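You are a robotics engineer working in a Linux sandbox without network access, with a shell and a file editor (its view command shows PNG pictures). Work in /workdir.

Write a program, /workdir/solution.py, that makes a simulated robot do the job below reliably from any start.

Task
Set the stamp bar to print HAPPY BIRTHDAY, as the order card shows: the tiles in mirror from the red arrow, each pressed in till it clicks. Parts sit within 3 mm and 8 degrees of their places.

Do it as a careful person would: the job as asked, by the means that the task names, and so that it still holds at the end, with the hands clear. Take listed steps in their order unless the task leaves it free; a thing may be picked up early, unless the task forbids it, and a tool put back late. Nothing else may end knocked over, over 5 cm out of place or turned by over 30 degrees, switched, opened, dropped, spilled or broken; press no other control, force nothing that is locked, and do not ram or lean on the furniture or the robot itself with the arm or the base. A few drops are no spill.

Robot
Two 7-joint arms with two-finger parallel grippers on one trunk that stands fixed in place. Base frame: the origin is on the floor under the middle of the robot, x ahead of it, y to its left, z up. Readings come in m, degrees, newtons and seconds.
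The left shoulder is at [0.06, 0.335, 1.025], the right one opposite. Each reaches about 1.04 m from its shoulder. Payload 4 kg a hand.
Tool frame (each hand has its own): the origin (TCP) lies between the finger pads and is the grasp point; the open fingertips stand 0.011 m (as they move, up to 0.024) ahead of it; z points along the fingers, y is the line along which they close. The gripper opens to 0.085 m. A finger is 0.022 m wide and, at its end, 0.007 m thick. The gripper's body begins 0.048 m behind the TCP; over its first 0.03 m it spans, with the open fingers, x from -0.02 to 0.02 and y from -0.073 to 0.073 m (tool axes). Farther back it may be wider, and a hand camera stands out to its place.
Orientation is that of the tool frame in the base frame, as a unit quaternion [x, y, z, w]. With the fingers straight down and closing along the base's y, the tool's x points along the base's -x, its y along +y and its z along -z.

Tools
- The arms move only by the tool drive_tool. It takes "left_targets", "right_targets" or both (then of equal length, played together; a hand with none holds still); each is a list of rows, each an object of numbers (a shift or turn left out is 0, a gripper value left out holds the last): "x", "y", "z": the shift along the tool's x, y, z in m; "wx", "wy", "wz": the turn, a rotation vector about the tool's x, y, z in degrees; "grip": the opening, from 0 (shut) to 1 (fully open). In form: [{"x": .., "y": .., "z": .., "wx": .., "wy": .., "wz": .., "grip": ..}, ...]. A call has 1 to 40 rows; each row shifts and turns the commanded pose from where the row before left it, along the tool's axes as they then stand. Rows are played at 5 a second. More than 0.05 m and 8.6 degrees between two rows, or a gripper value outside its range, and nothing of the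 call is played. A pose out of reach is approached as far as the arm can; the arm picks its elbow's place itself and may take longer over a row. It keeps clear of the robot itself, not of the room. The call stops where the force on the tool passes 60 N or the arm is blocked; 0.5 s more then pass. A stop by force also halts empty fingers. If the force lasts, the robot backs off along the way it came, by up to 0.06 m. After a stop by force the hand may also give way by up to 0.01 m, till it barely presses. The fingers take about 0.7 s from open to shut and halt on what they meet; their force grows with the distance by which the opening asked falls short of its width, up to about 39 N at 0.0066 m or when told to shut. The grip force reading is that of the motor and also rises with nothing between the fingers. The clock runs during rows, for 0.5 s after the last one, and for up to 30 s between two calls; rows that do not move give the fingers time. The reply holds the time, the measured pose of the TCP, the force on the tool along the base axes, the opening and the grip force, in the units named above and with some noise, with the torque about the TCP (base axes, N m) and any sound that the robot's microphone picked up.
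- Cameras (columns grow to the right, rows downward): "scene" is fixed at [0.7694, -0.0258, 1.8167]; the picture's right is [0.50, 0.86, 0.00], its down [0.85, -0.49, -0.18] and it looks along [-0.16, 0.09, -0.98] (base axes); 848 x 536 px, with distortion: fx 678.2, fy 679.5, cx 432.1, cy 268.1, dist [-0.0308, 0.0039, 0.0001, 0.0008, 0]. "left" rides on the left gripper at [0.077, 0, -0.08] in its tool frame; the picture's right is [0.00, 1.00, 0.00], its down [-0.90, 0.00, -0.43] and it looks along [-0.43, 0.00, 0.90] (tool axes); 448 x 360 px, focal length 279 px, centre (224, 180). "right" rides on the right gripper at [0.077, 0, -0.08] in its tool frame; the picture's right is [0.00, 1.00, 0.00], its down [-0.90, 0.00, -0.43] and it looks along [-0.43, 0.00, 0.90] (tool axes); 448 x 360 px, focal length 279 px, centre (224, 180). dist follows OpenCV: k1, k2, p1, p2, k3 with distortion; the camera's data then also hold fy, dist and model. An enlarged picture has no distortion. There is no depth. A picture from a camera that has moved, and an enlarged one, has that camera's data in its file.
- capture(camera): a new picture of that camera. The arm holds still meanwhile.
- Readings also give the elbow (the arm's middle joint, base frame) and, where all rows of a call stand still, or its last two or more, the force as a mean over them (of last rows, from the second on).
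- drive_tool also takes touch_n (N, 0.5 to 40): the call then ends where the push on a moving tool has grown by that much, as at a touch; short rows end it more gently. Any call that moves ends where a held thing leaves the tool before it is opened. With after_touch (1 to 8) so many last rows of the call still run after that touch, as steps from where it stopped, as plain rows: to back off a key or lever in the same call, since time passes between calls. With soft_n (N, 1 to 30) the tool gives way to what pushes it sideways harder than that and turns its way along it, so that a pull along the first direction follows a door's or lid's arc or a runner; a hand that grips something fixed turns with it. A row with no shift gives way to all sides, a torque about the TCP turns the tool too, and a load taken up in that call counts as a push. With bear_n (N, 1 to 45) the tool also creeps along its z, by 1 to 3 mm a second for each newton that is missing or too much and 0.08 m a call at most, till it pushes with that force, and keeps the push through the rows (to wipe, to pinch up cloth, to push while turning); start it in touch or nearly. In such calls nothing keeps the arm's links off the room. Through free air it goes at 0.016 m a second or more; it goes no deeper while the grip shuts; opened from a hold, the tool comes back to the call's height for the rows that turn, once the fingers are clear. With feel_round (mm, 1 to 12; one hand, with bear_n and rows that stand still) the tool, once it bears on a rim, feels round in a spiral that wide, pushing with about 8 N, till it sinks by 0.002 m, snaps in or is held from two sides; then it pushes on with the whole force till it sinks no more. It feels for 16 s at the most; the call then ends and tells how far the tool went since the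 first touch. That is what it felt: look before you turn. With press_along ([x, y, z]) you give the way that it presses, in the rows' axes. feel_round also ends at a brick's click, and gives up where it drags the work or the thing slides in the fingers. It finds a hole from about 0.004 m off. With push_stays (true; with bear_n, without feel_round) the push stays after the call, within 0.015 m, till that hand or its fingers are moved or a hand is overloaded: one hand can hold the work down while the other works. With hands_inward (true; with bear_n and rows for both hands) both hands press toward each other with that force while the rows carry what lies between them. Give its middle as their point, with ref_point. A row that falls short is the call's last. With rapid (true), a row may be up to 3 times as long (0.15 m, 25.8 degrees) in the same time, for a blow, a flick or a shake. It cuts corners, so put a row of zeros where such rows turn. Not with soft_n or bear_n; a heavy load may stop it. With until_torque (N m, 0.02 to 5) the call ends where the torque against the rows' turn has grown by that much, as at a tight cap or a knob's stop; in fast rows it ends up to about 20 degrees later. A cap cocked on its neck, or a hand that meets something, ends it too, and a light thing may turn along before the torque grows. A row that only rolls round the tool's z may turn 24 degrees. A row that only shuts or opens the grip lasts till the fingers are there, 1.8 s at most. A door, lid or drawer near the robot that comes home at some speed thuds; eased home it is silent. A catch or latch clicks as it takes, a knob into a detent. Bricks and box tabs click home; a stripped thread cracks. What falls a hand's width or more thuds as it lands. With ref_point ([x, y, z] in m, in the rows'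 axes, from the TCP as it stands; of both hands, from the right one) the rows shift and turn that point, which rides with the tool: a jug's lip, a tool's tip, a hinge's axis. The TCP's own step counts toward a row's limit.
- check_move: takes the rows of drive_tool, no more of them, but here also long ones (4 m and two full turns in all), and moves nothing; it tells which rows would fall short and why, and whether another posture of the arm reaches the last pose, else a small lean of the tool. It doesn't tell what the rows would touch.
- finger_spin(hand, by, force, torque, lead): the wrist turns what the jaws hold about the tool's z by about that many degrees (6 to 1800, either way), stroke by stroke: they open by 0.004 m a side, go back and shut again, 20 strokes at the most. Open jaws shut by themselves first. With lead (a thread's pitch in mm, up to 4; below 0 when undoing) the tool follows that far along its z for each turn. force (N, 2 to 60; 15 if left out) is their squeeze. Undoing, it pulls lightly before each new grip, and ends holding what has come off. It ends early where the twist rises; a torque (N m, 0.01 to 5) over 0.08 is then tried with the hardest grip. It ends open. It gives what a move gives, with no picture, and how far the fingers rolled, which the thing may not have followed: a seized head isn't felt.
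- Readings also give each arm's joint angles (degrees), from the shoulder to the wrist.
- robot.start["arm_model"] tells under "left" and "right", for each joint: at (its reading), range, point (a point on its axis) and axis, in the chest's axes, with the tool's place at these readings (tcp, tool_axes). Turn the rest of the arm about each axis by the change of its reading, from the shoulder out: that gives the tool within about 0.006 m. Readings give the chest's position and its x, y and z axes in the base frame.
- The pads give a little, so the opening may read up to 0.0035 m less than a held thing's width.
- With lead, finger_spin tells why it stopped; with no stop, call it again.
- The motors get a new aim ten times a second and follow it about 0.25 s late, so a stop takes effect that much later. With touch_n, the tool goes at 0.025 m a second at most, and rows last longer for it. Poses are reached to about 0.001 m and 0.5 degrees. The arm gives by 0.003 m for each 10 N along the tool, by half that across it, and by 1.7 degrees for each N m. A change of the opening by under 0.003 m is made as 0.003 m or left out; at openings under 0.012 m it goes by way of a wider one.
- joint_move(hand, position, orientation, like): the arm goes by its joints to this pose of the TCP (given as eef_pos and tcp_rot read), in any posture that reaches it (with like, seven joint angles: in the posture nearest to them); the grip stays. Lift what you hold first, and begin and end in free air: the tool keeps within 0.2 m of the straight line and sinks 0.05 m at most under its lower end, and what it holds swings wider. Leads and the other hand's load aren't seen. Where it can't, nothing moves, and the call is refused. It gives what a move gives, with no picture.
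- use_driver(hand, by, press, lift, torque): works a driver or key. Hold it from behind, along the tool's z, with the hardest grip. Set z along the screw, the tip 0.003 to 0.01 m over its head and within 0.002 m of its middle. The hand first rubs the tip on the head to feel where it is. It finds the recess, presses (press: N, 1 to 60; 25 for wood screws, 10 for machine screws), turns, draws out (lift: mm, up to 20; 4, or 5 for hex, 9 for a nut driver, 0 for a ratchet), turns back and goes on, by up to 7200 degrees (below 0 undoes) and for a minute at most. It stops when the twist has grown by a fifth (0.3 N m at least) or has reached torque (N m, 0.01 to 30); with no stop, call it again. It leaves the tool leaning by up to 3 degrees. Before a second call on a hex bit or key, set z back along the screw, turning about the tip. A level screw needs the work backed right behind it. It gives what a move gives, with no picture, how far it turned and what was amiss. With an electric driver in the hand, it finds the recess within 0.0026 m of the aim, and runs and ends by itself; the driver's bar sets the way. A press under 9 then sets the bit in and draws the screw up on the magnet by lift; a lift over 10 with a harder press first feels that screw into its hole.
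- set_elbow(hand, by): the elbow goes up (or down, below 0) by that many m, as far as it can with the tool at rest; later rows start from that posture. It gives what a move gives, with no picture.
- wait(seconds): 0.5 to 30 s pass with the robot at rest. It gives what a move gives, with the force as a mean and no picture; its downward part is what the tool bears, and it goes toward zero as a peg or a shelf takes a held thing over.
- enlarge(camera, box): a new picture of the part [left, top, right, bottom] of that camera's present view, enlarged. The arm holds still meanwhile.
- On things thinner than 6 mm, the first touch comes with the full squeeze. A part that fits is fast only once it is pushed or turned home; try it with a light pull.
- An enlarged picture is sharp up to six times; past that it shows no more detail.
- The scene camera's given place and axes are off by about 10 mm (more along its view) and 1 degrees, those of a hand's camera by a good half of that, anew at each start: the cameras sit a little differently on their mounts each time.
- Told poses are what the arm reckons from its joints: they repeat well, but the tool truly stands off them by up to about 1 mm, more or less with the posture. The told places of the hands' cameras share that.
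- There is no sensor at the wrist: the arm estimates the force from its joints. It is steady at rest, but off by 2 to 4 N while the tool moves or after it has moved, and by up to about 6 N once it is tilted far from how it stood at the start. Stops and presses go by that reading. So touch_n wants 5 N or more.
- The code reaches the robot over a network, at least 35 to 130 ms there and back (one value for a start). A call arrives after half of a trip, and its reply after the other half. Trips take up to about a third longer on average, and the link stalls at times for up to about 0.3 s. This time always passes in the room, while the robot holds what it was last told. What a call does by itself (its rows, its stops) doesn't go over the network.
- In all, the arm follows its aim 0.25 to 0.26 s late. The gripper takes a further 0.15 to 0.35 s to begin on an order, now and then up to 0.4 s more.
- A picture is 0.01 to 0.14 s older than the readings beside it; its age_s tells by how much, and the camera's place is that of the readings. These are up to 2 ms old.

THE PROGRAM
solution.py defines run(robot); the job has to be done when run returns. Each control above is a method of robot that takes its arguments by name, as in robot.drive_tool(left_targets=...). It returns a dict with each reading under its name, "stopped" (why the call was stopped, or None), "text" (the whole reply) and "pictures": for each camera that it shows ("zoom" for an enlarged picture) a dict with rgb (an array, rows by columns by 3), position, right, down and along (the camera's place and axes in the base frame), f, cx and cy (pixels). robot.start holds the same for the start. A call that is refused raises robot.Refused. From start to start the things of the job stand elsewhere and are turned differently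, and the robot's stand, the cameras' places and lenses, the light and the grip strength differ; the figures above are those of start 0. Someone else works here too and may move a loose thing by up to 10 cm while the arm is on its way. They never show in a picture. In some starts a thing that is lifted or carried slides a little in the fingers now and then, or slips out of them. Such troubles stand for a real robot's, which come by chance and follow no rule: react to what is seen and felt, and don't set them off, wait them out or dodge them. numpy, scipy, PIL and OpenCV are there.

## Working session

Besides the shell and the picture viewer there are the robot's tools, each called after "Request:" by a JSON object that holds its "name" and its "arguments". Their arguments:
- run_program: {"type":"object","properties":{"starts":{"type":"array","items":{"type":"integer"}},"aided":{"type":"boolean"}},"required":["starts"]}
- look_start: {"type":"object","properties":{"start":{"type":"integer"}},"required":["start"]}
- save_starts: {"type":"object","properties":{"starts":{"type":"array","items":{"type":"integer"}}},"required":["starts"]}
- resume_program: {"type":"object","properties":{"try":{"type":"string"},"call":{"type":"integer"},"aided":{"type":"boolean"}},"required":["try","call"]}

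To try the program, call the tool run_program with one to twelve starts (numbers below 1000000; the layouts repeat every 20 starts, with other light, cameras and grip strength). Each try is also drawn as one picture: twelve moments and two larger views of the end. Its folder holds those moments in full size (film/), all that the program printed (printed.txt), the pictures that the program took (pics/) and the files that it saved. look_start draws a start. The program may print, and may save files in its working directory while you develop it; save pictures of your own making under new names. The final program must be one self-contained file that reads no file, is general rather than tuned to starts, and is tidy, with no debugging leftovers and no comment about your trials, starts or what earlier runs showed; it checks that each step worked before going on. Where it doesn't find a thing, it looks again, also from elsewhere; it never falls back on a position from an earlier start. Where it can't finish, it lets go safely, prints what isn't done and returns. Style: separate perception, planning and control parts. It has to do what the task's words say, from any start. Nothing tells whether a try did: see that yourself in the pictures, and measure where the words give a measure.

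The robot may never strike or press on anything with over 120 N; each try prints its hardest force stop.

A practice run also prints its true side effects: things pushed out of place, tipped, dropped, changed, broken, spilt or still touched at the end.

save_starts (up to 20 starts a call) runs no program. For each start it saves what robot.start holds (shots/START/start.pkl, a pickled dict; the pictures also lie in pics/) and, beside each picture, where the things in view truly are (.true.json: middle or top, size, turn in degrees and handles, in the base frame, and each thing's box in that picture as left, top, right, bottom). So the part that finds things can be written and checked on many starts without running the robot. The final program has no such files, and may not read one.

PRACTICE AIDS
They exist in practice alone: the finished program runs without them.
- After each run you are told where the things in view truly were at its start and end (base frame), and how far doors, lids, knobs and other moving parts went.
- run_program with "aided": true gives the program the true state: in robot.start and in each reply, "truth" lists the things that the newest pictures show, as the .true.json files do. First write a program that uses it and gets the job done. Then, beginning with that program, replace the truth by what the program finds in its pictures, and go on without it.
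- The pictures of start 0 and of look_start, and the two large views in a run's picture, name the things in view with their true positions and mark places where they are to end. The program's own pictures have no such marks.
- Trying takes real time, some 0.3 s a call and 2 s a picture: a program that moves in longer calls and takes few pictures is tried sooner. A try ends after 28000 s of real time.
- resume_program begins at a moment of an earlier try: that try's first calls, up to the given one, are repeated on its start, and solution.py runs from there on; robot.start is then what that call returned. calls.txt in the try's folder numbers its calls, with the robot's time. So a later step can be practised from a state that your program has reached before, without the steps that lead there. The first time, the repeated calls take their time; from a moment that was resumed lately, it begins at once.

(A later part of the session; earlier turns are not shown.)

```bash
cd /workdir; cat src/10_views.py src/11_bar.py
```

```text
# =============================================================================
# Perception: pictures and edge fitting
# =============================================================================

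@dataclass
class Camera:
    """What has been learnt about one hand camera."""
    mount: np.ndarray = field(default_factory=lambda: np.eye(4))    # true pose in the told one
    cast: np.ndarray = field(default_factory=lambda: np.zeros(2))   # log red/green, blue/green of grey

    def learn_cast(self, views):
        colour = np.concatenate([cv2.blur(v.rgb, (5, 5))[:220:4, ::4].reshape(-1, 3) for v in views])
        logs = np.log(colour + 12.0)
        tint = logs[:, [0, 2]] - logs[:, [1]]
        grey = (np.abs(tint) < 0.15).all(axis=1) & (colour.max(axis=1) < 245) & (colour[:, 1] > 90)
        if grey.sum() > 50:
            self.cast = np.median(tint[grey], axis=0)


class View:
    """One undistorted picture and the place it was taken from."""

    def __init__(self, picture, camera):
        axes = np.column_stack([picture["right"], picture["down"], picture["along"]])
        self.told = pose_of(picture["position"], Rotation.from_matrix(axes).as_matrix())
        self.camera = camera
        self.rgb = np.asarray(picture["rgb"])
        self.f = float(picture["f"])
        self.centre = np.array([picture["cx"], picture["cy"]]) - 0.5
        self.size = np.array(self.rgb.shape[1::-1])
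        self.blockers = []                     # (pose, box) of things known to be in the way

    @property
    def pose(self):
        return self.told @ self.camera.mount

    @property
    def eye(self):
        return self.pose[:3, 3]

    def moved(self, shift):
        other = copy.copy(self)
        other.told = shifted(self.told, shift)
        return other

    def hide_tile(self, pose):
        self.blockers += [(pose, grown(box, MM)) for box in (TILE_BODY, TILE_FOOT, TILE_RELIEF)]

    def colour(self):
        return cv2.GaussianBlur(self.rgb.astype(np.float32), (0, 0), 0.9)

    def tints(self, colour):
        """Log red/green and blue/green of colours, free of the camera's cast."""
        logs, unburnt = np.log(colour + 12.0), np.clip((255.0 - colour[..., 1]) / 55.0, 0.0, 1.0)
        return (logs[..., 0] - logs[..., 1] - float(self.camera.cast[0]) * unburnt,
                logs[..., 2] - logs[..., 1] - float(self.camera.cast[1]) * unburnt)

    def pinkness(self, colour):
        """Above 0 for pink and red; 0 or less for grey, wood, blue and green."""
        red, blue = self.tints(colour)
        return np.minimum(np.minimum(red, red + 1.5 * blue), 2.0 * red - 1.2 * blue)

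    def pale_pink(self, colour):
        """Whether colours may be a tile's body: in any light, next to wood, or burnt out."""
        red, blue = self.tints(colour)
        return ((red > 0.015) & (red < 0.5) & (red + blue > 0.0) & (blue < red + 0.1)) | (colour.min(axis=-1) > 225)

    def project(self, points):
        local = carry(inverse(self.pose), points)
        return local[..., :2] / np.maximum(local[..., 2:], 1e-3) * self.f + self.centre

    def shows(self, pixels, border=1.0):
        return ((pixels >= border) & (pixels <= self.size - 1 - border)).all(axis=-1)

    def unblocked(self, points):
        free = np.ones(len(points), bool)
        for pose, box in self.blockers:
            back = inverse(pose)
            free &= ~hidden_by(box, carry(back, points), carry(back, self.eye))
        return free

    def at_height(self, pixels, z):
        """Where the rays through the pixels meet a level plane."""
        flat = (np.asarray(pixels, float) - self.centre) / self.f
        rays = np.concatenate([flat, np.ones(flat.shape[:-1] + (1,))], axis=-1) @ self.pose[:3, :3].T
        return self.eye + rays * ((z - self.eye[2]) / np.minimum(rays[..., 2:], -1e-3))

    def sample(self, pixels):
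        grid = np.asarray(pixels, np.float32).reshape(len(pixels), -1, 2)
        values = cv2.remap(self.colour, grid, None, cv2.INTER_LINEAR, borderMode=cv2.BORDER_REPLICATE)
        return values.reshape(pixels.shape[:-1] + (3,))

    def homography(self, plane):
        """Takes (x, y, 1) on the z = 0 plane of a pose to pixels."""
        local = inverse(self.pose) @ plane
        lens = np.array([[self.f, 0, self.centre[0]], [0, self.f, self.centre[1]], [0, 0, 1]])
        return lens @ local[:3, [0, 1, 3]]

    def flatten(self, image, plane, low, step, shape):
        """The image as it lies on a plane: columns along x, rows along y, from the point low."""
        grid = np.array([[step, 0, low[0]], [0, step, low[1]], [0, 0, 1]])
        return cv2.warpPerspective(image, self.homography(plane) @ grid, tuple(shape),
                                   flags=cv2.INTER_LINEAR | cv2.WARP_INVERSE_MAP)


@functools.cache
def clear_of_fingers():
    """The part of a wide picture that the open fingers leave free."""
    mask = np.ones(PICTURE[::-1].astype(int), np.uint8)
    finger = np.array([[86, 216], [126, 216], [126, 280], [76, 360], [0, 360], [0, 280]])
    for outline in (finger, finger * [-1, 1] + [448, 0]):
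        cv2.fillPoly(mask, [outline.astype(np.int32)], 0)
    return mask


DARK_INSIDE, OUTLINE, CREASE = range(3)


@dataclass
class Edges:
    """Points on a thing's visible edges, each with the way out across its edge."""
    points: np.ndarray
    across: np.ndarray
    kind: np.ndarray

    @classmethod
    def seen_from(cls, eye, points, along, outward, kind):
        across = unit(np.cross(along, eye - points))
        across *= np.where(np.sum(across * outward, axis=1) < 0, -1.0, 1.0)[:, None]
        return cls(points, across, np.broadcast_to(kind, len(points)))

    @classmethod
    def joined(cls, parts):
        return cls(*(np.concatenate(column) for column in zip(*((p.points, p.across, p.kind) for p in parts))))

    def only(self, keep):
        return Edges(self.points[keep], self.across[keep], self.kind[keep])

    def moved(self, pose):
        return Edges(carry(pose, self.points), self.across @ pose[:3, :3].T, self.kind)


@dataclass
class Matches:
    """Edge points of a thing, each with the plane through the camera that it was seen in."""
    view: View
    points: np.ndarray
    planes: np.ndarray
    weights: np.ndarray
    kind: np.ndarray
    rise: np.ndarray            # 1 where the picture gets brighter outward, -1 where darker
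    pixel: float = MM           # size of a pixel at the thing
    bleed: float = 0.0          # how far bright parts spread into dark ones

    def misses(self, pose):
        local = carry(inverse(self.view.pose) @ pose, self.points)
        return np.sum(local * self.planes, axis=1) - self.rise * self.bleed


def match_edges(view, model, pose, reach):
    """Looks across each edge of the model, up to reach either way, for its like in the picture."""
    edges = model(carry(inverse(pose), view.eye))
    world = edges.moved(pose)
    pixels = view.project(world.points)
    keep = view.shows(pixels, 2.0) & view.unblocked(world.points)
    edges, world, pixels = edges.only(keep), world.only(keep), pixels[keep]
    if len(pixels) == 0:
        return Matches(view, edges.points, edges.points, np.zeros(0), edges.kind, np.zeros(0))
    per_mm = view.project(world.points + MM * world.across) - pixels
    scale = np.median(np.linalg.norm(per_mm, axis=1))
    normals = unit(per_mm)
    span = max(reach / MM * scale, 1.6)
    step = max(0.7, span / 12.0)
    count = int(np.ceil(span / step)) + 2
    offsets = np.arange(-count, count + 1) * step
    colour = view.sample(pixels[:, None] + normals[:, None] * offsets[None, :, None])
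    level = colour[..., 1].mean(axis=1, keepdims=True) + 25.0
    slope = (colour[:, 2:] - colour[:, :-2]) / (2.0 * min(step, 1.2) * level[..., None])
    green, less_pink = slope[..., 1], np.maximum(slope[..., 1] - slope[..., 0], 0.0)
    kind = edges.kind[:, None]
    response = np.where(kind == DARK_INSIDE, np.maximum(green, 0.0),
                        np.abs(green) + np.where(kind == OUTLINE, less_pink, 0.0))
    left, middle, right = response[:, :-2], response[:, 1:-1], response[:, 2:]
    nearness = np.exp(-0.5 * (offsets[2:-2] / (0.7 * span)) ** 2)
    merit = np.where((middle > left) & (middle >= right), middle / (middle + 0.05) * nearness, 0.0)
    rows, best = np.arange(len(pixels)), merit.argmax(axis=1)
    a, b, c = left[rows, best], middle[rows, best], right[rows, best]
    offset = offsets[2:-2][best] + 0.5 * step * np.clip((c - a) / np.maximum(2 * b - a - c, 1e-9), -1, 1)
    weights = np.where(merit[rows, best] > 0, b ** 2 / (b ** 2 + 0.02 ** 2), 0.0)
    target = (pixels + normals * offset[:, None] - view.centre) / view.f
    planes = unit(np.column_stack([normals, -np.sum(normals * target, axis=1)]))
    rise = np.tanh(green[rows, best + 1] / 0.1)
    return Matches(view, edges.points, planes, weights, edges.kind, rise, MM / scale)


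def fit_pose(views, model, pose, reaches, prior=None, slack=(0.03, 0.03, 0.03, 0.5, 0.5, 0.5)):
    """Pulls a model's pose onto the edges in the views; returns it with the last matches.

    slack tells how far the pose may plausibly lie from the prior, along and about its axes.
    """
    prior = pose if prior is None else prior
    stiffness = (0.6 * MM / np.asarray(slack)) ** 2
    for reach in reaches:
        found = [match_edges(view, model, pose, reach * MM) for view in views]
        for tolerance in (0.5 * reach * MM, 0.25 * reach * MM):
            back = inverse(pose) @ prior
            normal = np.diag(np.concatenate([stiffness, np.full(len(found), 10.0)]))
            pull = normal @ np.concatenate([back[:3, 3], cv2.Rodrigues(back[:3, :3])[0][:, 0],
                                            [0.4 * m.pixel - m.bleed for m in found]])
            for k, m in enumerate(found):
                planes = m.planes @ (m.view.pose[:3, :3].T @ pose[:3, :3])
                rows = np.hstack([planes, np.cross(m.points, planes), -np.outer(m.rise, np.eye(len(found))[k])])
                misses = m.misses(pose)
                weights = m.weights / (1.0 + (misses / max(tolerance, 1.2 * m.pixel)) ** 2) ** 2
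                normal += rows.T @ (rows * weights[:, None])
                pull -= rows.T @ (weights * misses)
            step = np.linalg.solve(normal, pull)
            pose = nudged(pose, step[:6])
            for m, change in zip(found, step[6:]):
                m.bleed = np.clip(m.bleed + change, -0.5 * m.pixel, 1.5 * m.pixel)
    return pose, found


def support(found, pose, kinds, tolerance=0.45 * MM):
    """Share of the expected edge points of these kinds that the pictures bear out, and their number."""
    hits = np.concatenate([
        (m.weights * np.exp(-(m.misses(pose) / max(tolerance, m.pixel)) ** 4))[np.isin(m.kind, kinds)] for m in found])
    return (hits.mean() if len(hits) else 0.0), len(hits)


def polygon_samples(outline, spacing, inset):
    """Points along an anticlockwise outline in z = 0, with the ways along and out of it."""
    points, along = [], []
    for a, b in zip(outline, np.roll(outline, -1, axis=0)):
        length = np.linalg.norm(b - a)
        for s in np.linspace(inset, length - inset, max(2, round(length / spacing))):
            points.append([*(a + (b - a) * s / length), 0.0])
            along.append([*((b - a) / length), 0.0])
    return np.array(points), np.array(along), np.cross(along, Z)


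def rectangle(half):
    return np.array([[1, -1], [1, 1], [-1, 1], [-1, -1]]) * np.asarray(half)


# =============================================================================
# Perception: the bar, and the cameras' mounts
# =============================================================================

SLOT_EDGES = polygon_samples(rectangle(SLOT_MOUTH / 2), 2.0 * MM, 1.5 * MM)
LEVEL_SLACK = (5 * MM, 5 * MM, 0.2 * MM, 0.002, 0.002, 0.02)      # for a bar that may have slid over the table


def seat_in_bar(slot):
    """Pose in the bar's frame of a tile that is home in that slot."""
    return pose_of([SLOT_X[slot], 0.0, SEATED_Z])


def bar_model(filled=()):
    """Edge model of the bar: the mouths of its empty slots and the letters in the filled ones."""
    points, along, outward = SLOT_EDGES
    empty = [k for k in range(len(TEXT)) if k not in filled]
    mouths = (points[None] + SLOT_X[empty, None, None] * X).reshape(-1, 3)
    along, outward = np.tile(along, (len(empty), 1)), np.tile(outward, (len(empty), 1))

    def model(eye):
        edges = Edges.seen_from(eye, mouths, along, outward, DARK_INSIDE)
        letters = []
        for k in filled:
            seat = seat_in_bar(k)
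            local_eye = eye - seat[:3, 3]
            edges = edges.only(~hidden_by(grown(TILE_BODY, 1.5 * MM), edges.points - seat[:3, 3], local_eye))
            letter = glyph_edges(TEXT[k], local_eye)
            letters.append(letter.only(slice(None, None, 3)).moved(seat))
        return Edges.joined([edges] + letters)

    return model


def comb_template(yaw, step, filled):
    """Zero-mean pattern of the bright bar with its dark slots, turned by yaw."""
    half = np.abs(about(Z, yaw)[:2, :2]) @ (BAR_BOX[1, :2] + 2 * MM)
    x, y = np.meshgrid(*(np.arange(-n, n + 1) * step for n in np.ceil(half / step)))
    local = np.stack([x, y], axis=-1) @ about(Z, yaw)[:2, :2]
    slot = np.clip(np.round((SLOT_X[0] - local[..., 0]) / (SLOT_X[0] - SLOT_X[1])), 0, len(TEXT) - 1).astype(int)
    off_x, off_y = np.abs(local[..., 0] - SLOT_X[slot]), np.abs(local[..., 1])
    on_bar = (np.abs(local) < BAR_BOX[1, :2] - 3 * MM).all(axis=-1)
    dark = (off_x < SLOT_MOUTH[0] / 2) & (off_y < SLOT_MOUTH[1] / 2) & ~np.isin(slot, filled)
    bright = on_bar & ~dark
    rib = bright & (off_y < SLOT_MOUTH[1] / 2)
    pattern = bright / bright.sum() + rib / rib.sum() - 2.0 * dark / max(dark.sum(), 1)
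    return pattern.astype(np.float32)


def arrow_redness(view, bar):
    """How red the bar is where its arrow should be; 0 if that is out of the picture."""
    spots = carry(bar, ARROW_SPOTS)
    pixels = view.project(spots)
    if not (view.shows(pixels) & view.unblocked(spots)).all():
        return 0.0
    red, _ = view.tints(view.sample(pixels))
    return float(np.median(red))


def search_bar(view, top_z, yaws, area):
    """Best place of the empty bar's pattern in one wide view: (pose, strength)."""
    step, pad = 2.0 * MM, 0.18
    low = area[0] - pad
    shape = np.ceil((area[1] - area[0] + 2 * pad) / step).astype(int)
    plane = pose_of([0.0, 0.0, top_z])
    grey = np.log(view.colour.min(axis=2) + 20.0)
    detail = np.clip(grey - cv2.GaussianBlur(grey, (0, 0), 6.0), -0.5, 0.5) * clear_of_fingers()
    flat = view.flatten(detail.astype(np.float32), plane, low, step, shape)
    best = (None, -np.inf)
    for yaw in yaws:
        template = comb_template(yaw, step, ())
        _, strength, _, corner = cv2.minMaxLoc(cv2.matchTemplate(flat, template, cv2.TM_CCORR))
        if strength > best[1]:
            middle = low + (np.array(corner) + np.array(template.shape[::-1]) // 2) * step
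            best = (pose_of([*middle, top_z], about(Z, yaw)), strength)
    return best


def fit_bar(views, bar, filled=(), reaches=(4, 3, 2, 1.2, 0.8), slack=(0.03, 0.03, 0.01, 0.003, 0.01, 0.2)):
    """Refines the bar's pose: (pose, matches, share of its edges that were found)."""
    pose, found = fit_pose(views, bar_model(filled), bar, reaches, slack=slack)
    share, count = support(found, pose, [DARK_INSIDE], 0.6 * MM)
    return pose, found, share if count >= 30 else 0.0


def find_bar(views, top_z):
    """The empty bar's pose from wide views, or None."""
    best = (None, 0.0)
    for view in views:
        pose, _ = search_bar(view, top_z, np.arange(0.0, 180.0, 3.0), WORK_AREA)
        pose, found, share = fit_bar([view], pose)
        for turned in (pose, pose @ pose_of(axes=about(Z, 180.0))):
            merit = share * len(found[0].points)
            if share > 0.5 and arrow_redness(view, turned) > 0.15 and merit > best[1]:
                best = (turned, merit)
    return best[0]


def bar_confirmed(view, bar, filled, found):
    """Whether the view shows the arrow or set letters in their places, and not just slots, which are all alike."""
    on_letters = found[0].points[:, 2] > MM
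    misses = np.abs(found[0].misses(bar))[on_letters]
    if len(misses) >= 10:
        return np.mean(found[0].weights[on_letters] * (misses < max(0.7 * MM, found[0].pixel))) > 0.6
    return not filled and arrow_redness(view, bar) > 0.15


def bar_from_tiles(wide, close, tiles, filled, top_z):
    """The pose of a partly set bar, from tiles in a close view that may be some of its own; or None."""
    best = (None, 0.7)
    for tile, slot, turn in itertools.product(tiles, filled, (0.0, 180.0)):
        if tile.letter == TEXT[slot] and tile.tilt < 15.0 and (turn == 0.0 or tile.letter in HALF_TURN_ALIKE):
            axes = about(Z, turn + np.degrees(np.arctan2(tile.pose[1, 0], tile.pose[0, 0])))
            seat = pose_of(close.at_height(close.project(tile.pose[:3, 3]), top_z + SEATED_Z), axes)
            pose, _, _ = fit_bar([close], seat @ inverse(seat_in_bar(slot)), filled, slack=LEVEL_SLACK)
            pose, _, share = fit_bar([wide, close], pose, filled, slack=LEVEL_SLACK)
            best = max(best, (pose, share), key=lambda entry: entry[1])
    return best[0]


def sight_bar(view, bar, with_arrow):
    """The empty bar's matches in one wide view, from a rough pose; or None.

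    The slots are all alike, so it takes either the arrow or a pose that is less than half a slot off.
    """
    best = (None, 0.72)
    for along, across in itertools.product((0.0, -6 * MM, 6 * MM), (0.0, -7 * MM, 7 * MM) if with_arrow else (0.0,)):
        pose, found, share = fit_bar([view], bar @ pose_of([along, across, 0.0]))
        sure = arrow_redness(view, pose) > 0.15 or (not with_arrow and abs(carry(inverse(bar), pose[:3, 3])[0]) < 0.01)
        if share > best[1] and sure and gap_between(pose, bar)[0] < 0.025:
            best = (found[0], share)
            if share > 0.97:
                break
    return best[0]


def calibrate(camera, sightings, bar, top=None):
    """Sets a camera's mount so that its sightings of the bar agree; returns the bar's pose.

    top is a point of the bar's top that the hand has touched, if there is one.
    """
    spread = np.array([6 * MM] * 3 + [np.radians(0.7)] * 3)
    trust = [np.sqrt(m.weights / max(m.weights.sum(), 150.0)) / (0.001 * np.linalg.norm(m.view.eye - bar[:3, 3]))
             for m in sightings]

    def misses(x):
        camera.mount = nudged(np.eye(4), x[6:] * spread)
        pose = nudged(bar, x[:6] * spread)
        height = (pose[2, 3] - TABLE_Z + BAR_BOX[0, 2]) / (6 * MM)
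        if top is not None:
            height = carry(inverse(pose), top)[2] / (0.2 * MM)
        plausible = [*x[6:], *(pose[:2, 2] / np.radians(1.0)), height]
        return np.concatenate([m.misses(pose) * t for m, t in zip(sightings, trust)] + [plausible, 0.1 * x[:6]])

    x = np.zeros(12)
    for _ in range(2):
        x = least_squares(misses, x, max_nfev=8).x
        misses(x)
        pose = nudged(bar, x[:6] * spread)
        trust = [t / np.sqrt(1.0 + (m.misses(pose) / (1.5 * MM)) ** 2) for m, t in zip(sightings, trust)]
    return pose
```

```bash
cd /workdir; cat src/12_tiles.py src/13_cloud.py
```

```text
# =============================================================================
# Perception: tiles
# =============================================================================

GLYPH_STEP, GLYPH_HALF = 0.1 * MM, 16.0 * MM
GLARE = 0.08 * MM                              # a tile looks this much larger all round


@functools.cache
def glyph_field(letter):
    """Distance from the letter's strokes (below 0 within them) on a grid over the tile's face."""
    ticks = np.arange(-GLYPH_HALF, GLYPH_HALF + GLYPH_STEP / 2, GLYPH_STEP)
    grid = np.stack(np.meshgrid(ticks, ticks), axis=-1)
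    distance = np.full(grid.shape[:2], np.inf)
    for line in GLYPHS[letter]:
        nodes = np.reshape(line, (-1, 2)) * MM
        for a, b in zip(nodes, nodes[1:]):
            share = np.clip((grid - a) @ (b - a) / ((b - a) @ (b - a)), 0.0, 1.0)
            distance = np.minimum(distance, np.linalg.norm(grid - a - share[..., None] * (b - a), axis=-1))
    return (distance - STROKE_RADIUS).astype(np.float32)


def glyph_distance(letter, points):
    field_ = glyph_field(letter)
    index = np.clip(np.round((points[..., :2] + GLYPH_HALF) / GLYPH_STEP).astype(int), 0, len(field_) - 1)
    return field_[index[..., 1], index[..., 0]]


def relief_clearance(letter, points, eye):
    """How far the rays from the eye through the points pass from the raised letter."""
    ray = eye - points
    ray = ray / np.where(np.abs(ray[:, 2:]) < 1e-4, 1e-4, ray[:, 2:])
    heights = np.linspace(0.0, TILE_RELIEF[1, 2], 4)
    return glyph_distance(letter, points[:, None] + ray[:, None] * (heights - points[:, 2:])[..., None]).min(axis=1)


@functools.cache
def glyph_outline(letter):
    """Points on the sides of the letter's strokes, with the ways along and out of them."""
    points, along = [], []
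    for line in GLYPHS[letter]:
        nodes = np.reshape(line, (-1, 2)) * MM
        for a, b in zip(nodes, nodes[1:]):
            way = np.append(unit(b - a), 0.0)
            count = max(2, round(np.linalg.norm(b - a) / MM))
            for share, side in itertools.product((np.arange(count) + 0.5) / count, (-1, 1)):
                points.append(np.append(a + share * (b - a), 0.0))
                along.append(side * way)
            points += [np.append(a, 0.0), np.append(b, 0.0)]
            along += [np.cross(way, Z), np.cross(Z, way)]
    outward = np.cross(along, Z)
    points = np.array(points) + STROKE_RADIUS * outward
    keep = glyph_distance(letter, points + 0.8 * MM * outward) > 0.68 * MM
    return points[keep], np.array(along)[keep], outward[keep]


def glyph_edges(letter, eye):
    """Where the raised letter stands out against the tile's face."""
    points, along, outward = glyph_outline(letter)
    wall_seen = np.sum((eye - points) * outward, axis=1) > 0
    points = points + np.where(wall_seen, 0.0, TILE_RELIEF[1, 2])[:, None] * Z
    beside = points + 0.7 * MM * outward
    behind = beside - (eye - beside) * (beside[:, 2:] / max(eye[2], 1e-4))
    keep = (relief_clearance(letter, beside, eye) > 0.3 * MM) & (unit(eye)[2] > 0.3)
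    keep &= (np.abs(behind[:, :2]) < TILE_BODY[1, :2]).all(axis=1)
    return Edges.seen_from(eye, points, along, outward, DARK_INSIDE).only(keep)


def box_edge_samples(box, spacing):
    """Points on the axes of a box's rounded edges, with the way along and the two faces that meet there."""
    core, axes, rows = grown(box, -EDGE_RADIUS), np.eye(3), []
    for i, a, b in itertools.product(range(3), (0, 1), (0, 1)):
        j, k = (i + 1) % 3, (i + 2) % 3
        count = max(3, round((core[1, i] - core[0, i]) / spacing))
        for s in np.linspace(core[0, i] + 0.8 * MM, core[1, i] - 0.8 * MM, count):
            point = s * axes[i] + core[a, j] * axes[j] + core[b, k] * axes[k]
            rows.append([point, axes[i], (2 * a - 1) * axes[j], (2 * b - 1) * axes[k]])
    return np.array(rows)


@functools.cache
def block_samples(spacing):
    foot = box_edge_samples(TILE_FOOT, spacing)
    foot = foot[np.maximum(foot[:, 2, 2], foot[:, 3, 2]) < 0.5]
    return box_edge_samples(TILE_BODY, spacing), foot


def block_edges(eye, spacing=1.2 * MM):
    """The visible edges of a tile's body and foot."""
    parts = []
    for samples, other in zip(block_samples(spacing), (TILE_FOOT, TILE_BODY)):
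        points, along, first, second = samples.transpose(1, 0, 2)
        sight = unit(eye - points)
        facing = np.stack([np.sum(sight * first, axis=1), np.sum(sight * second, axis=1)])
        kind = np.where(facing.min(axis=0) > 0, CREASE, OUTLINE)
        edges = Edges.seen_from(eye, points, along, first + second, kind)
        way_out = np.where(kind[:, None] == CREASE, unit(first + second), edges.across)
        edges.points = points + (EDGE_RADIUS + GLARE) * way_out
        keep = (facing.max(axis=0) > 0) & ((kind == OUTLINE) | (facing.min(axis=0) > 0.12))
        keep &= ~hidden_by(other, edges.points, eye)
        parts.append(edges.only(keep))
    return Edges.joined(parts)


def tile_model(letter):
    """Edge model of a tile; with no letter, of its body and foot alone."""
    def model(eye):
        block = block_edges(eye)
        if letter is None or unit(eye)[2] < 0.3:
            return block.only(~hidden_by(TILE_RELIEF, block.points, eye))
        block = block.only((relief_clearance(letter, block.points, eye) > 0.5 * MM) | (block.points[:, 2] < -2 * MM))
        return Edges.joined([block, glyph_edges(letter, eye)])
    return model


@functools.cache
def face_samples():
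    """Points on the tile's faces, away from their edges, with the faces' normals."""
    points, normals = [], []
    for box, i, side in itertools.product((TILE_BODY, TILE_FOOT), range(3), (0, 1)):
        ticks = [np.linspace(lo + 1.5 * MM, hi - 1.5 * MM, round((hi - lo) / (2.5 * MM))) for lo, hi in box.T]
        ticks[i] = [box[side, i]]
        face = list(itertools.product(*ticks))
        points += face
        normals += [(2 * side - 1) * np.eye(3)[i]] * len(face)
    points, normals = np.array(points), np.array(normals)
    outside = np.minimum(*(box_distance(b, points + 0.5 * MM * normals) for b in (TILE_BODY, TILE_FOOT))) > 0
    return points[outside], normals[outside]


def colours_at(view, pose, points):
    """The colours at those of a thing's points that the view shows, and which they are."""
    world = carry(pose, points)
    pixels = view.project(world)
    shown = view.shows(pixels) & view.unblocked(world)
    return (view.sample(pixels[shown]) if shown.any() else np.zeros((0, 3))), shown


def pink_share(views, pose):
    """Share of the tile's bare faces that look pale pink (or are burnt out white)."""
    points, normals = face_samples()
    votes = []
    for view in views:
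        eye = carry(inverse(pose), view.eye)
        seen = np.sum(unit(eye - points) * normals, axis=1) > 0.2
        for box in (TILE_BODY, TILE_FOOT, grown(TILE_RELIEF, 0.5 * MM)):
            seen &= ~hidden_by(box, points + 0.1 * MM * normals, eye)
        colour, _ = colours_at(view, pose, points[seen])
        votes.append(view.pale_pink(colour))
    votes = np.concatenate(votes)
    return votes.mean() if len(votes) else 0.0


def relief_redness(views, pose):
    """How much redder than the body the raised letter is; None if no view shows it."""
    grid = np.array(list(itertools.product(np.linspace(-6.5, 6.5, 9), np.linspace(-9.5, 9.5, 11), [1.2]))) * MM
    values = []
    for view in views:
        seen = ~hidden_by(grown(TILE_BODY, 0.5 * MM), grid, carry(inverse(pose), view.eye))
        colour, _ = colours_at(view, pose, grid[seen])
        if len(colour) > 40:
            values.append(np.percentile(view.pinkness(colour), 85))
    return max(values) if values else None


def read_letter(views, pose):
    """The letter on a tile at this pose: (letter, pose turned to suit it, likeness, lead over the next)."""
    grid = np.array(list(itertools.product(np.linspace(-8.8, 8.8, 30), np.linspace(-12, 12, 40), [0.0]))) * MM
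    half_turn = np.array([-1.0, -1.0, 1.0])
    likeness, weight = {}, 0.0
    for view in views:
        eye = carry(inverse(pose), view.eye)
        colour, shown = colours_at(view, pose, grid)
        if unit(eye)[2] < 0.4 or shown.mean() < 0.8:
            continue
        redness = view.tints(colour)[0]
        redness = np.minimum(redness, np.percentile(redness, 85))
        weight += unit(eye)[2] ** 2
        for letter, turned in itertools.product(GLYPHS, (False, True)):
            if not (turned and letter in HALF_TURN_ALIKE):
                flip = half_turn if turned else 1.0
                ink = np.clip(0.5 - relief_clearance(letter, grid[shown] * flip, eye * flip) / MM, 0.0, 1.0)
                score = unit(ink - ink.mean()) @ unit(redness - redness.mean())
                likeness[letter, turned] = likeness.get((letter, turned), 0.0) + score * unit(eye)[2] ** 2
    if not likeness:
        return None, pose, 0.0, 0.0
    first, second = sorted(likeness, key=likeness.get, reverse=True)[:2]
    pose = pose @ pose_of(axes=about(Z, 180.0 * first[1]))
    return first[0], pose, likeness[first] / weight, (likeness[first] - likeness[second]) / weight


@dataclass(eq=False)
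class Tile:
    pose: np.ndarray
    letter: str = None          # None while its face has not been read
    quality: float = 0.0
    checked: bool = False       # seen from two places, close up

    @property
    def middle(self):
        return carry(self.pose, TILE_MIDDLE)

    @property
    def tilt(self):
        return angle_between(self.pose[:3, 2], Z)

    @property
    def lowest(self):
        return lowest_point(self.pose)


TILE_CORNERS = np.vstack([corners(box) for box in (TILE_BODY, TILE_FOOT, TILE_RELIEF)])


def lowest_point(pose):
    return carry(pose, TILE_CORNERS)[:, 2].min()


def settle_tile(views, pose, letter, reaches=(2.5, 1.6, 1.0, 0.7), **limits):
    """Fits a tile from a rough pose, reads it and rates the fit; None if it is no tile."""
    pose, found = fit_pose(views, tile_model(letter), pose, reaches, **limits)
    if pink_share(views, pose) < 0.6:
        return None
    read, turned, likeness, lead = read_letter(views, pose)
    if read is not None and likeness > 0.5 and (read != letter or gap_between(turned, pose)[1] > 90):
        letter = read
        pose, found = fit_pose(views, tile_model(letter), turned, (1.6, 1.0, 0.7))
        read, turned, likeness, lead = read_letter(views, pose)
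    outline, count = support(found, pose, [OUTLINE])
    crease, _ = support(found, pose, [CREASE], 0.6 * MM)
    pink = pink_share(views, pose)
    if read is not None:
        strokes, _ = support(found, pose, [DARK_INSIDE])
        good = (read == letter and gap_between(turned, pose)[1] < 90 and likeness > 0.8 and lead > 0.02
                and strokes > 0.55 and outline > 0.25 and pink > 0.75)
        return Tile(pose, letter, 0.2 + (likeness + strokes + outline + 0.3 * crease) / 3.3) if good else None
    redness = relief_redness(views, pose)
    quality = (2.0 * outline + 0.5 * crease + pink) / 3.5
    good = count > 45 and quality > 0.72 and pink > 0.88 and (redness is None or redness > 0.25)
    return Tile(pose, letter, quality) if good else None


def spread_of(points):
    """Middle of a plane point set, and the matrix that stretches a round set to its shape."""
    values, vectors = np.linalg.eigh(np.cov(points.T))
    return points.mean(axis=0), vectors @ np.diag(np.sqrt(np.maximum(values, 1e-12))) @ vectors.T


def signature(points):
    """Rings-by-sectors histogram of a point set that has been made round."""
    radius, angle = np.linalg.norm(points, axis=1), np.arctan2(points[:, 1], points[:, 0])
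    counts = np.histogram2d(radius, angle, (10, 72), ((0.0, 3.0), (-np.pi, np.pi)))[0]
    counts = ndimage.gaussian_filter(counts, (0.6, 1.8), mode=("constant", "wrap"))
    counts = counts / np.sqrt(np.arange(10) + 1.0)[:, None]
    counts -= 0.7 * counts.mean(axis=1, keepdims=True)
    return counts / np.linalg.norm(counts)


@functools.cache
def glyph_signature(letter):
    rows, columns = np.nonzero(glyph_field(letter)[::2, ::2] < 0.3 * MM)
    points = np.column_stack([columns, rows]) * 2 * GLYPH_STEP - GLYPH_HALF
    middle, shape = spread_of(points)
    return middle, shape, np.fft.rfft(signature((points - middle) @ np.linalg.inv(shape)))


def letter_guesses(view, pixels, z):
    """Rough (letter, pose) pairs for a red blob that may be a letter at about height z."""
    spot = view.at_height(pixels.mean(axis=0), z)
    sight = unit(view.eye - spot)
    facing = rotation(unit(np.cross(Z, sight)) * np.radians(angle_between(Z, sight)))
    rays = view.at_height(pixels, z) - view.eye
    points = ((rays * ((spot - view.eye) @ sight / (rays @ sight))[:, None] + view.eye - spot) @ facing)[:, :2]
    middle, shape = spread_of(points)
    seen = np.fft.rfft(signature((points - middle) @ np.linalg.inv(shape)))
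    ranked = []
    for letter in GLYPHS:
        _, own_shape, own = glyph_signature(letter)
        likeness = np.fft.irfft(seen * np.conj(own)).sum(axis=0)
        for sector in np.nonzero((likeness >= np.roll(likeness, 1)) & (likeness > np.roll(likeness, -1)))[0]:
            warp = shape @ about(Z, 5.0 * sector)[:2, :2] @ np.linalg.inv(own_shape)
            large, small = np.linalg.svd(warp)[1]
            if likeness[sector] > 0.6 and 0.85 < large < 1.25 and small > 0.4:
                ranked.append((likeness[sector], letter, warp))
    for _, letter, warp in sorted(ranked, key=lambda entry: -entry[0])[:2]:
        u, (large, small), vt = np.linalg.svd(warp)
        lean = np.sqrt(1.0 - (small / large) ** 2) * vt[1]
        columns = [np.vstack([warp / large, sign * lean]) for sign in (1.0, -1.0)]
        options = [facing @ np.column_stack([c[:, 0], c[:, 1], np.cross(c[:, 0], c[:, 1])]) for c in columns]
        options.sort(key=lambda axes: -axes[2, 2])
        level = about(Z, np.degrees(np.arctan2(*(options[0][1::-1, 0] + options[0][:2, 1] * [-1, 1]))))
        for axes in [level] * bool(options[0][2, 2] > 0.8) + options:
            yield letter, pose_of(spot - axes @ np.append(glyph_signature(letter)[0], MM), axes)


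def tiles_by_letter(view, z):
    """Tiles whose letter shows in the view; z is roughly the height of the letters."""
    pink = view.pinkness(view.colour).astype(np.float32)
    tiles, tried = [], []
    for level in (0.3, 0.2, 0.45):
        count, labels, stats, middles = cv2.connectedComponentsWithStats((pink > level).astype(np.uint8))
        for k in range(1, count):
            spot = view.at_height(middles[k], z)
            per_mm = view.f * MM / np.linalg.norm(spot - view.eye)
            area = stats[k, cv2.CC_STAT_AREA] / per_mm ** 2
            whole = view.shows(np.array([stats[k, :2], stats[k, :2] + stats[k, 2:4] - 1])).all()
            known = any(np.linalg.norm(view.project(t.pose[:3, 3]) - middles[k]) < 10 * per_mm for t in tiles)
            again = any(np.linalg.norm(spot - s) < 0.6 * MM and 0.7 < area / a < 1.4 for s, a in tried)
            if known or again or not whole or not 30 < area < 300 or stats[k, 2:4].max() > 32 * per_mm:
                continue
            tried.append((spot, area))
            pixels = np.argwhere(labels == k)[:, ::-1]
            best = None
            for letter, pose in letter_guesses(view, pixels, z):
                tile = settle_tile([view], pose, letter)
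                if tile and tile.letter and (best is None or tile.quality > best.quality):
                    best = tile
                if best and best.quality > 1.08:
                    break
            tiles += [best] if best else []
    return tiles


@functools.cache
def resting_axes():
    """A spread of the ways a tile can lie, leaving out those that differ by a half turn of the letter."""
    ways = [about(Z, yaw) @ about(X, flip) for flip in (0, 180) for yaw in range(0, 180, 12)]
    for lean in [about(Y, 90), about(X, 90), about(X, 55), about(Y, 62), about(X, 25), about(Y, 28)]:
        ways += [about(Z, yaw) @ lean for yaw in range(0, 360, 12)]
    return ways


def tiles_by_shape(view, table_z, known):
    """Tiles that show no letter, found by the edges of their body and foot."""
    spot = view.at_height(view.size / 2.0, table_z + 0.011)
    per_mm = view.f * MM / np.linalg.norm(spot - view.eye)
    shrink = min(1.0, 1.0 / per_mm)
    small = cv2.resize(view.colour, None, fx=shrink, fy=shrink, interpolation=cv2.INTER_AREA)
    pink = view.pinkness(small)
    pale = view.pale_pink(small).astype(np.float32)
    tinted = ((pink > 0.04) & (small[..., 1] > 25)).astype(np.float32)
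    for tile in known:
        hull = cv2.convexHull(np.round(view.project(carry(tile.pose, TILE_CORNERS)) * shrink).astype(np.int32))
        for mask in (pale, tinted):
            cv2.fillConvexPoly(mask, hull, 0.0)
    room = (cv2.blur(pale, (13, 13)) > 0.6) & (cv2.blur(tinted, (31, 31)) > 0.02)
    if not room.any():
        return []
    channels = np.dstack([np.log(small[..., 1] + 25.0), 2.0 * np.clip(pink, 0.0, 0.15)]).astype(np.float32)
    dx, dy = cv2.Sobel(channels, -1, 1, 0) / 8.0, cv2.Sobel(channels, -1, 0, 1) / 8.0
    strongest = (dx ** 2 + dy ** 2).argmax(axis=2)[..., None]
    dx, dy = np.take_along_axis(dx, strongest, 2)[..., 0], np.take_along_axis(dy, strongest, 2)[..., 0]
    size, way, pad = np.hypot(dx, dy), np.arctan2(dy, dx), 40
    layers = []
    for k in range(12):
        layer = (size / (size + 0.03) * np.cos(way - np.pi * k / 12) ** 12).astype(np.float32)
        layers.append(np.pad(0.5 * (layer + cv2.dilate(layer, np.ones((3, 3)))), pad))
    height, width = room.shape
    ranked = []
    for axes in resting_axes():
        pose = pose_of(spot - axes @ TILE_MIDDLE, axes)
        edges = block_edges(carry(inverse(pose), view.eye), 4.0 * MM).moved(pose)
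        edges = edges.only(edges.kind == OUTLINE)
        pixels = view.project(edges.points)
        normals = view.project(edges.points + MM * edges.across) - pixels
        bins = np.round(np.arctan2(normals[:, 1], normals[:, 0]) * 12 / np.pi).astype(int) % 12
        offsets = np.clip(np.round((pixels - view.project(spot)) * shrink).astype(int), -pad, pad) + pad
        total = sum(layers[k][v:v + height, u:u + width] for k, (u, v) in zip(bins, offsets)) * room
        _, score, _, place = cv2.minMaxLoc(total)
        ranked.append((score / (len(bins) + 4.0), axes, (np.array(place) + 0.5) / shrink - 0.5))
    tiles = []
    for score, axes, pixel in sorted(ranked, key=lambda entry: -entry[0])[:8]:
        if score > 0.3:
            pose = pose_of(view.at_height(pixel, spot[2]) - axes @ TILE_MIDDLE, axes)
            tiles.append(settle_tile([view], pose, None, (3.0, 2.2, 1.5, 1.0, 0.7)))
    return [tile for tile in tiles if tile]


def distinct(tiles):
    """The best of each group of sightings that are of one tile."""
    kept = []
    for tile in sorted(tiles, key=lambda t: -t.quality):
        if all(np.linalg.norm(tile.middle - other.middle) > 0.015 for other in kept):
            kept.append(tile)
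    return kept


def tiles_in(view, table_z):
    """The tiles in an enlarged view. The card's printed letters are left out: they lie too low."""
    def standing(tiles):
        return [t for t in tiles if -0.006 < t.lowest - table_z < 0.045]

    tiles = standing(tiles_by_letter(view, table_z + 0.021))
    return distinct(tiles + standing(tiles_by_shape(view, table_z, tiles)))


def triangulated(views, guesses, table_z):
    """The tiles that two views agree on, from guesses at them. The first view's place may be slightly off."""
    tiles = []
    for guess in guesses:
        model = tile_model(guess.letter)
        pose, _ = fit_pose(views, model, guess.pose, (4.0, 2.5, 1.6))
        first, last = (fit_pose([v], model, pose, (1.6, 1.0), slack=(0.2 * MM,) * 3 + (0.003,) * 3)[0] for v in views)
        disagreement = np.clip(last[:3, 3] - first[:3, 3], -1.5 * MM, 1.5 * MM)
        tile = settle_tile([views[0].moved(disagreement), views[1]], last, guess.letter, (1.6, 1.0, 0.7))
        if tile and tile.lowest > table_z - 0.005:
            tile.checked = True
            tiles.append(tile)
    return distinct(tiles)


def height_in_slot(view, seat, letter):
    """How far a tile stands over its seat; None if the view does not show that letter there."""
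    pose, found = fit_pose([view], tile_model(letter), seat, (2.5, 1.6, 1.0, 0.7),
                           slack=(0.03 * MM, 0.03 * MM, 0.01, 0.003, 0.003, 0.02))
    share, count = support(found, pose, [DARK_INSIDE], 0.6 * MM)
    return carry(inverse(seat), pose[:3, 3])[2] if share > 0.6 and count > 20 else None


def grasp_seen(view, tool, expected, letter):
    """The tool's pose in the frame of the tile that it holds, or None if the view shows no such tile."""
    slack = np.abs(expected[:3, :3]) @ [[0.8 * MM, 0.002], [0.3 * MM, 0.1], [0.8 * MM, 0.002]]
    best = (None, 0.5)
    for shift_x, shift_z, turn in [(0, 0, 0), (0, 4, 0), (4, 0, 0), (-4, 0, 0), (0, 0, 20), (0, 0, -20), (0, 4, 20),
                                   (0, 4, -20), (0, 0, 40), (0, 0, -40), (0, -4, 0)]:
        pivot = pose_of(0.8 * FINGERTIP * Z)
        slide = pivot @ pose_of([shift_x * MM, 0.0, shift_z * MM], about(Y, turn)) @ inverse(pivot)
        pose, found = fit_pose([view], tile_model(letter), tool @ slide @ inverse(expected), (3.0, 2.0, 1.2, 0.8, 0.8),
                               slack=slack.T.ravel())
        share, count = support(found, pose, [OUTLINE, DARK_INSIDE])
        if share > best[1] and count > 40 and pink_share([view], pose) > 0.7:
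            best = (inverse(pose) @ tool, share)
        if best[1] > 0.82:
            break
    return best[0]


def pink_spots(view, table_z):
    """Places on the table that look pink in a wide view and are worth a closer look."""
    colour = cv2.GaussianBlur(view.colour, (0, 0), 1.0)
    pink = view.pinkness(colour)
    red, blue = view.tints(colour)
    cloth = cv2.morphologyEx(((pink > 0.2) & (blue > 0.2)).astype(np.uint8), cv2.MORPH_OPEN, np.ones((9, 9)))
    wood = ((blue < -0.12) & (red > 0.05) & (pink < 0.0) & (colour[..., 1] > 50)).astype(np.uint8)
    other = cv2.dilate(cloth | cv2.morphologyEx(wood, cv2.MORPH_OPEN, np.ones((2, 2))), np.ones((9, 9)))
    grey = np.log(colour[..., 1] + 20.0)
    edged = cv2.morphologyEx(grey, cv2.MORPH_GRADIENT, np.ones((15, 15))) > 0.35
    strength = (pink * (colour[..., 1] + 8.0) * (1 - other) * edged * clear_of_fingers()).astype(np.float32)
    pixels = np.argwhere((strength >= cv2.dilate(strength, np.ones((9, 9)))) & (strength > 6.5))[:, ::-1]
    spots = view.at_height(pixels[view.shows(pixels, 12.0)], table_z + 0.018)
    within = ((spots[:, :2] > WORK_AREA[0]) & (spots[:, :2] < WORK_AREA[1])).all(axis=1)
    return spots[within & (np.linalg.norm(spots - view.eye, axis=1) < 0.62)]


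# =============================================================================
# Perception: whatever else stands on the table
# =============================================================================

def stereo_points(view, partners):
    """Points on the edges in a wide view, in its camera's frame, by sweeping level planes.

    The partners are taken a few centimetres away, one sideways and one ahead.
    """
    def detail(v):
        grey = np.log(cv2.GaussianBlur(v.rgb.astype(np.float32).mean(axis=2), (0, 0), 0.7) + 20.0)
        return grey - cv2.GaussianBlur(grey, (0, 0), 2.5)

    free = clear_of_fingers().astype(np.float32)
    own, others = detail(view), [np.dstack([detail(p), free]) for p in partners]
    drop = 1.0 / np.linspace(1.0 / (view.eye[2] + 0.3), 1.0 / 0.12, 160)
    energy = cv2.blur(own * own, (5, 5))
    costs = np.empty((len(drop),) + own.shape, np.float32)
    for k, z in enumerate(view.eye[2] - drop):
        plane = pose_of([0.0, 0.0, z])
        back = np.linalg.inv(view.homography(plane))
        total = 0.0
        for partner, image in zip(partners, others):
            warped = cv2.warpPerspective(image, partner.homography(plane) @ back, tuple(view.size),
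                                         flags=cv2.INTER_LINEAR | cv2.WARP_INVERSE_MAP)
            cost = np.minimum(cv2.blur((warped[..., 0] - own) ** 2, (5, 5)) / (energy + 2e-4), 1.5)
            total = total + np.where(warped[..., 1] > 0.99, cost, 0.6)
        costs[k] = total / len(partners)
    rows, columns = np.nonzero((np.abs(own) > 0.03) & (energy > 0.03 ** 2) & (free > 0))
    curves = costs[:, rows, columns].T
    best = curves.argmin(axis=1)
    inner = np.clip(best, 1, len(drop) - 2)
    a, b, c = (curves[np.arange(len(best)), inner + k] for k in (-1, 0, 1))
    rival = np.where(np.abs(np.arange(len(drop)) - best[:, None]) > 4, curves, np.inf).min(axis=1)
    sure = (best == inner) & (b < 0.36) & (rival > 1.5 * b + 0.08)
    index = inner + 0.5 * (a - c) / np.maximum(a + c - 2.0 * b, 1e-6)
    heights = view.eye[2] - 1.0 / np.interp(index, np.arange(len(drop)), 1.0 / drop)
    points = view.at_height(np.column_stack([columns, rows])[sure], heights[sure, None])
    points = points[(np.linalg.norm(points - view.eye, axis=1) < 0.75) & (points[:, 2] > TABLE_Z - 0.04)]
    return carry(inverse(view.pose), points)


def thinned(points, size):
    """One point, the mean, for each cube of that size."""
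    _, which, count = np.unique(np.floor(points / size).astype(int), axis=0, return_inverse=True, return_counts=True)
    return np.column_stack([np.bincount(which.ravel(), column) for column in points.T]) / count[:, None]


def merge_scans(scans, agreement):
    """The points of (view, points) scans that a scan from elsewhere bears out, or that lie thick."""
    clouds = []
    for view, points in scans:
        cloud = carry(view.pose, points)
        near = ((cloud[:, :2] > WORK_AREA[0] - 0.1) & (cloud[:, :2] < WORK_AREA[1] + 0.15)).all(axis=1)
        clouds.append(cloud[near])
    trees = [cKDTree(cloud) for cloud in clouds]
    kept = []
    for k, cloud in enumerate(clouds):
        votes = sum(np.isfinite(tree.query(cloud, k=[3], distance_upper_bound=agreement)[0][:, 0])
                    for j, tree in enumerate(trees) if j != k)
        dense = trees[k].query_ball_point(cloud, 0.01, return_length=True)
        kept.append(cloud[dense >= np.where(votes > 0, 8, 36)])
    return thinned(np.concatenate(kept), 0.004)
```

```bash
cd /workdir; ls -la runs/010_start3; for s in 1 3 6; do echo == $s; grep -n -B6 -A2 'steps farther' runs/010_start$s/log.txt | cut -c1-210; done
```

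```text
total 63364
drwxr-xr-x  4 agent agent     4096 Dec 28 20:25 .
drwxr-xr-x 15 agent agent     4096 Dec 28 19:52 ..
-rw-r--r--  1 agent agent    14672 Jan  1  1970 calls.txt
drwxr-xr-x  2 agent agent     4096 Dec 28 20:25 film
-rw-r--r--  1 agent agent  1622628 Jan  1  1970 film.png
-rw-r--r--  1 agent agent    20585 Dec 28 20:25 log.txt
drwxr-xr-x  2 agent agent    20480 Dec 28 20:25 pics
-rw-r--r--  1 agent agent      295 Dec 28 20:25 printed.txt
-rw-r--r--  1 agent agent 19278731 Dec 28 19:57 rec0.pkl
-rw-r--r--  1 agent agent  8272753 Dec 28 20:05 rec1.pkl
-rw-r--r--  1 agent agent 10542203 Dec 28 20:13 rec2.pkl
-rw-r--r--  1 agent agent 12744656 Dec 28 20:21 rec3.pkl
-rw-r--r--  1 agent agent  7832770 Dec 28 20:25 rec4.pkl
-rw-r--r--  1 agent agent   117131 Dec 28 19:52 solution.py
-rw-r--r--  1 agent agent   625714 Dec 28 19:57 state.pkl
-rw-r--r--  1 agent agent   625302 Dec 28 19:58 state163.pkl
-rw-r--r--  1 agent agent   622608 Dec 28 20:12 state433.pkl
-rw-r--r--  1 agent agent   621202 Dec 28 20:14 state454.pkl
-rw-r--r--  1 agent agent   618394 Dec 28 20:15 state469.pkl
-rw-r--r--  1 agent agent   618209 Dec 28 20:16 state489.pkl
-rw-r--r--  1 agent agent   617532 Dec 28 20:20 state564.pkl
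== 1
140-[416]  plan T:1.16[0.405 0.032 0.772]y-166t1 side -1 cost 0.4 slot [ 2.5  0.  14.5] p0 w27 tilt 1/0 cpu 0.0
141-[421]  picked [ 2.2  0.3 14.4] p0 w27 0.0268
142-[425]   in hand 367 [ 2.5 -0.1 14.2] p2 w0
143-[425]   bar 368 [0.2 0.2 0.1]
144-[426]   in hand 370 [ 3.7 -0.2 14.5] p12 w0
145-[426]   bar 371 [0.  0.1 0.1]
146:[426] PRINT slot 10 (T): row 1 steps farther than a row can; nothing moved call 371
147-[431]   in hand 374 [ 1.3 -0.3 15.1] p0 w0
148-[433]   in hand 377 [ 2.9 -0.1 12.9] p-2 w0
== 3
254-[733]  plan A:1.12[0.706 0.227 0.77 ]y12t1 side 1 cost 7.8 slot [-4.6  0.  17.7] p-20 w27 tilt 21/20 cpu 0.3
255-[738]  picked [-4.  -0.2 17.3] p-20 w27 0.027
256-[748]   in hand 560 [-4.  -0.1 17.1] p-20 w0
257-[748]   bar 561 [-0.8 -0.1 -0.3]
258-[749]   in hand 563 [-3.9 -0.1 18.8] p-42 w0
259-[749]   bar 564 [0.1 0.  0. ]
260:[749] PRINT slot 13 (A): row 1 steps farther than a row can; nothing moved call 564
261-[752]   in hand 567 [-3.2 -0.1 16. ] p-19 w0
262-[761]   in hand 570 [-3.5  0.  16.2] p-21 w0
== 6
154-[431]  plan I:1.15[ 0.417 -0.228  0.77 ]y-150t0 side 1 cost 0.4 slot [-2.5  0.  14.5] p0 w27 tilt 0/1 cpu 0.0
155-[436]  picked [-1.4 -1.2 12.8] p-0 w27 0.0268
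156-[443]   in hand 413 [-0.8 -1.1 13.2] p-3 w0
157-[443]   bar 414 [-0.4  0.1 -0.1]
158-[445]   in hand 416 [ 1.  -1.1 13.1] p11 w0
159-[445]   bar 417 [-0.   0.  -0.2]
160:[445] PRINT slot 8 (I): row 1 steps farther than a row can; nothing moved call 417
161-[452]   in hand 420 [-1.  -1.  13.4] p-2 w0
162-[457]   in hand 423 [-1.  -1.  13.5] p-1 w0
```

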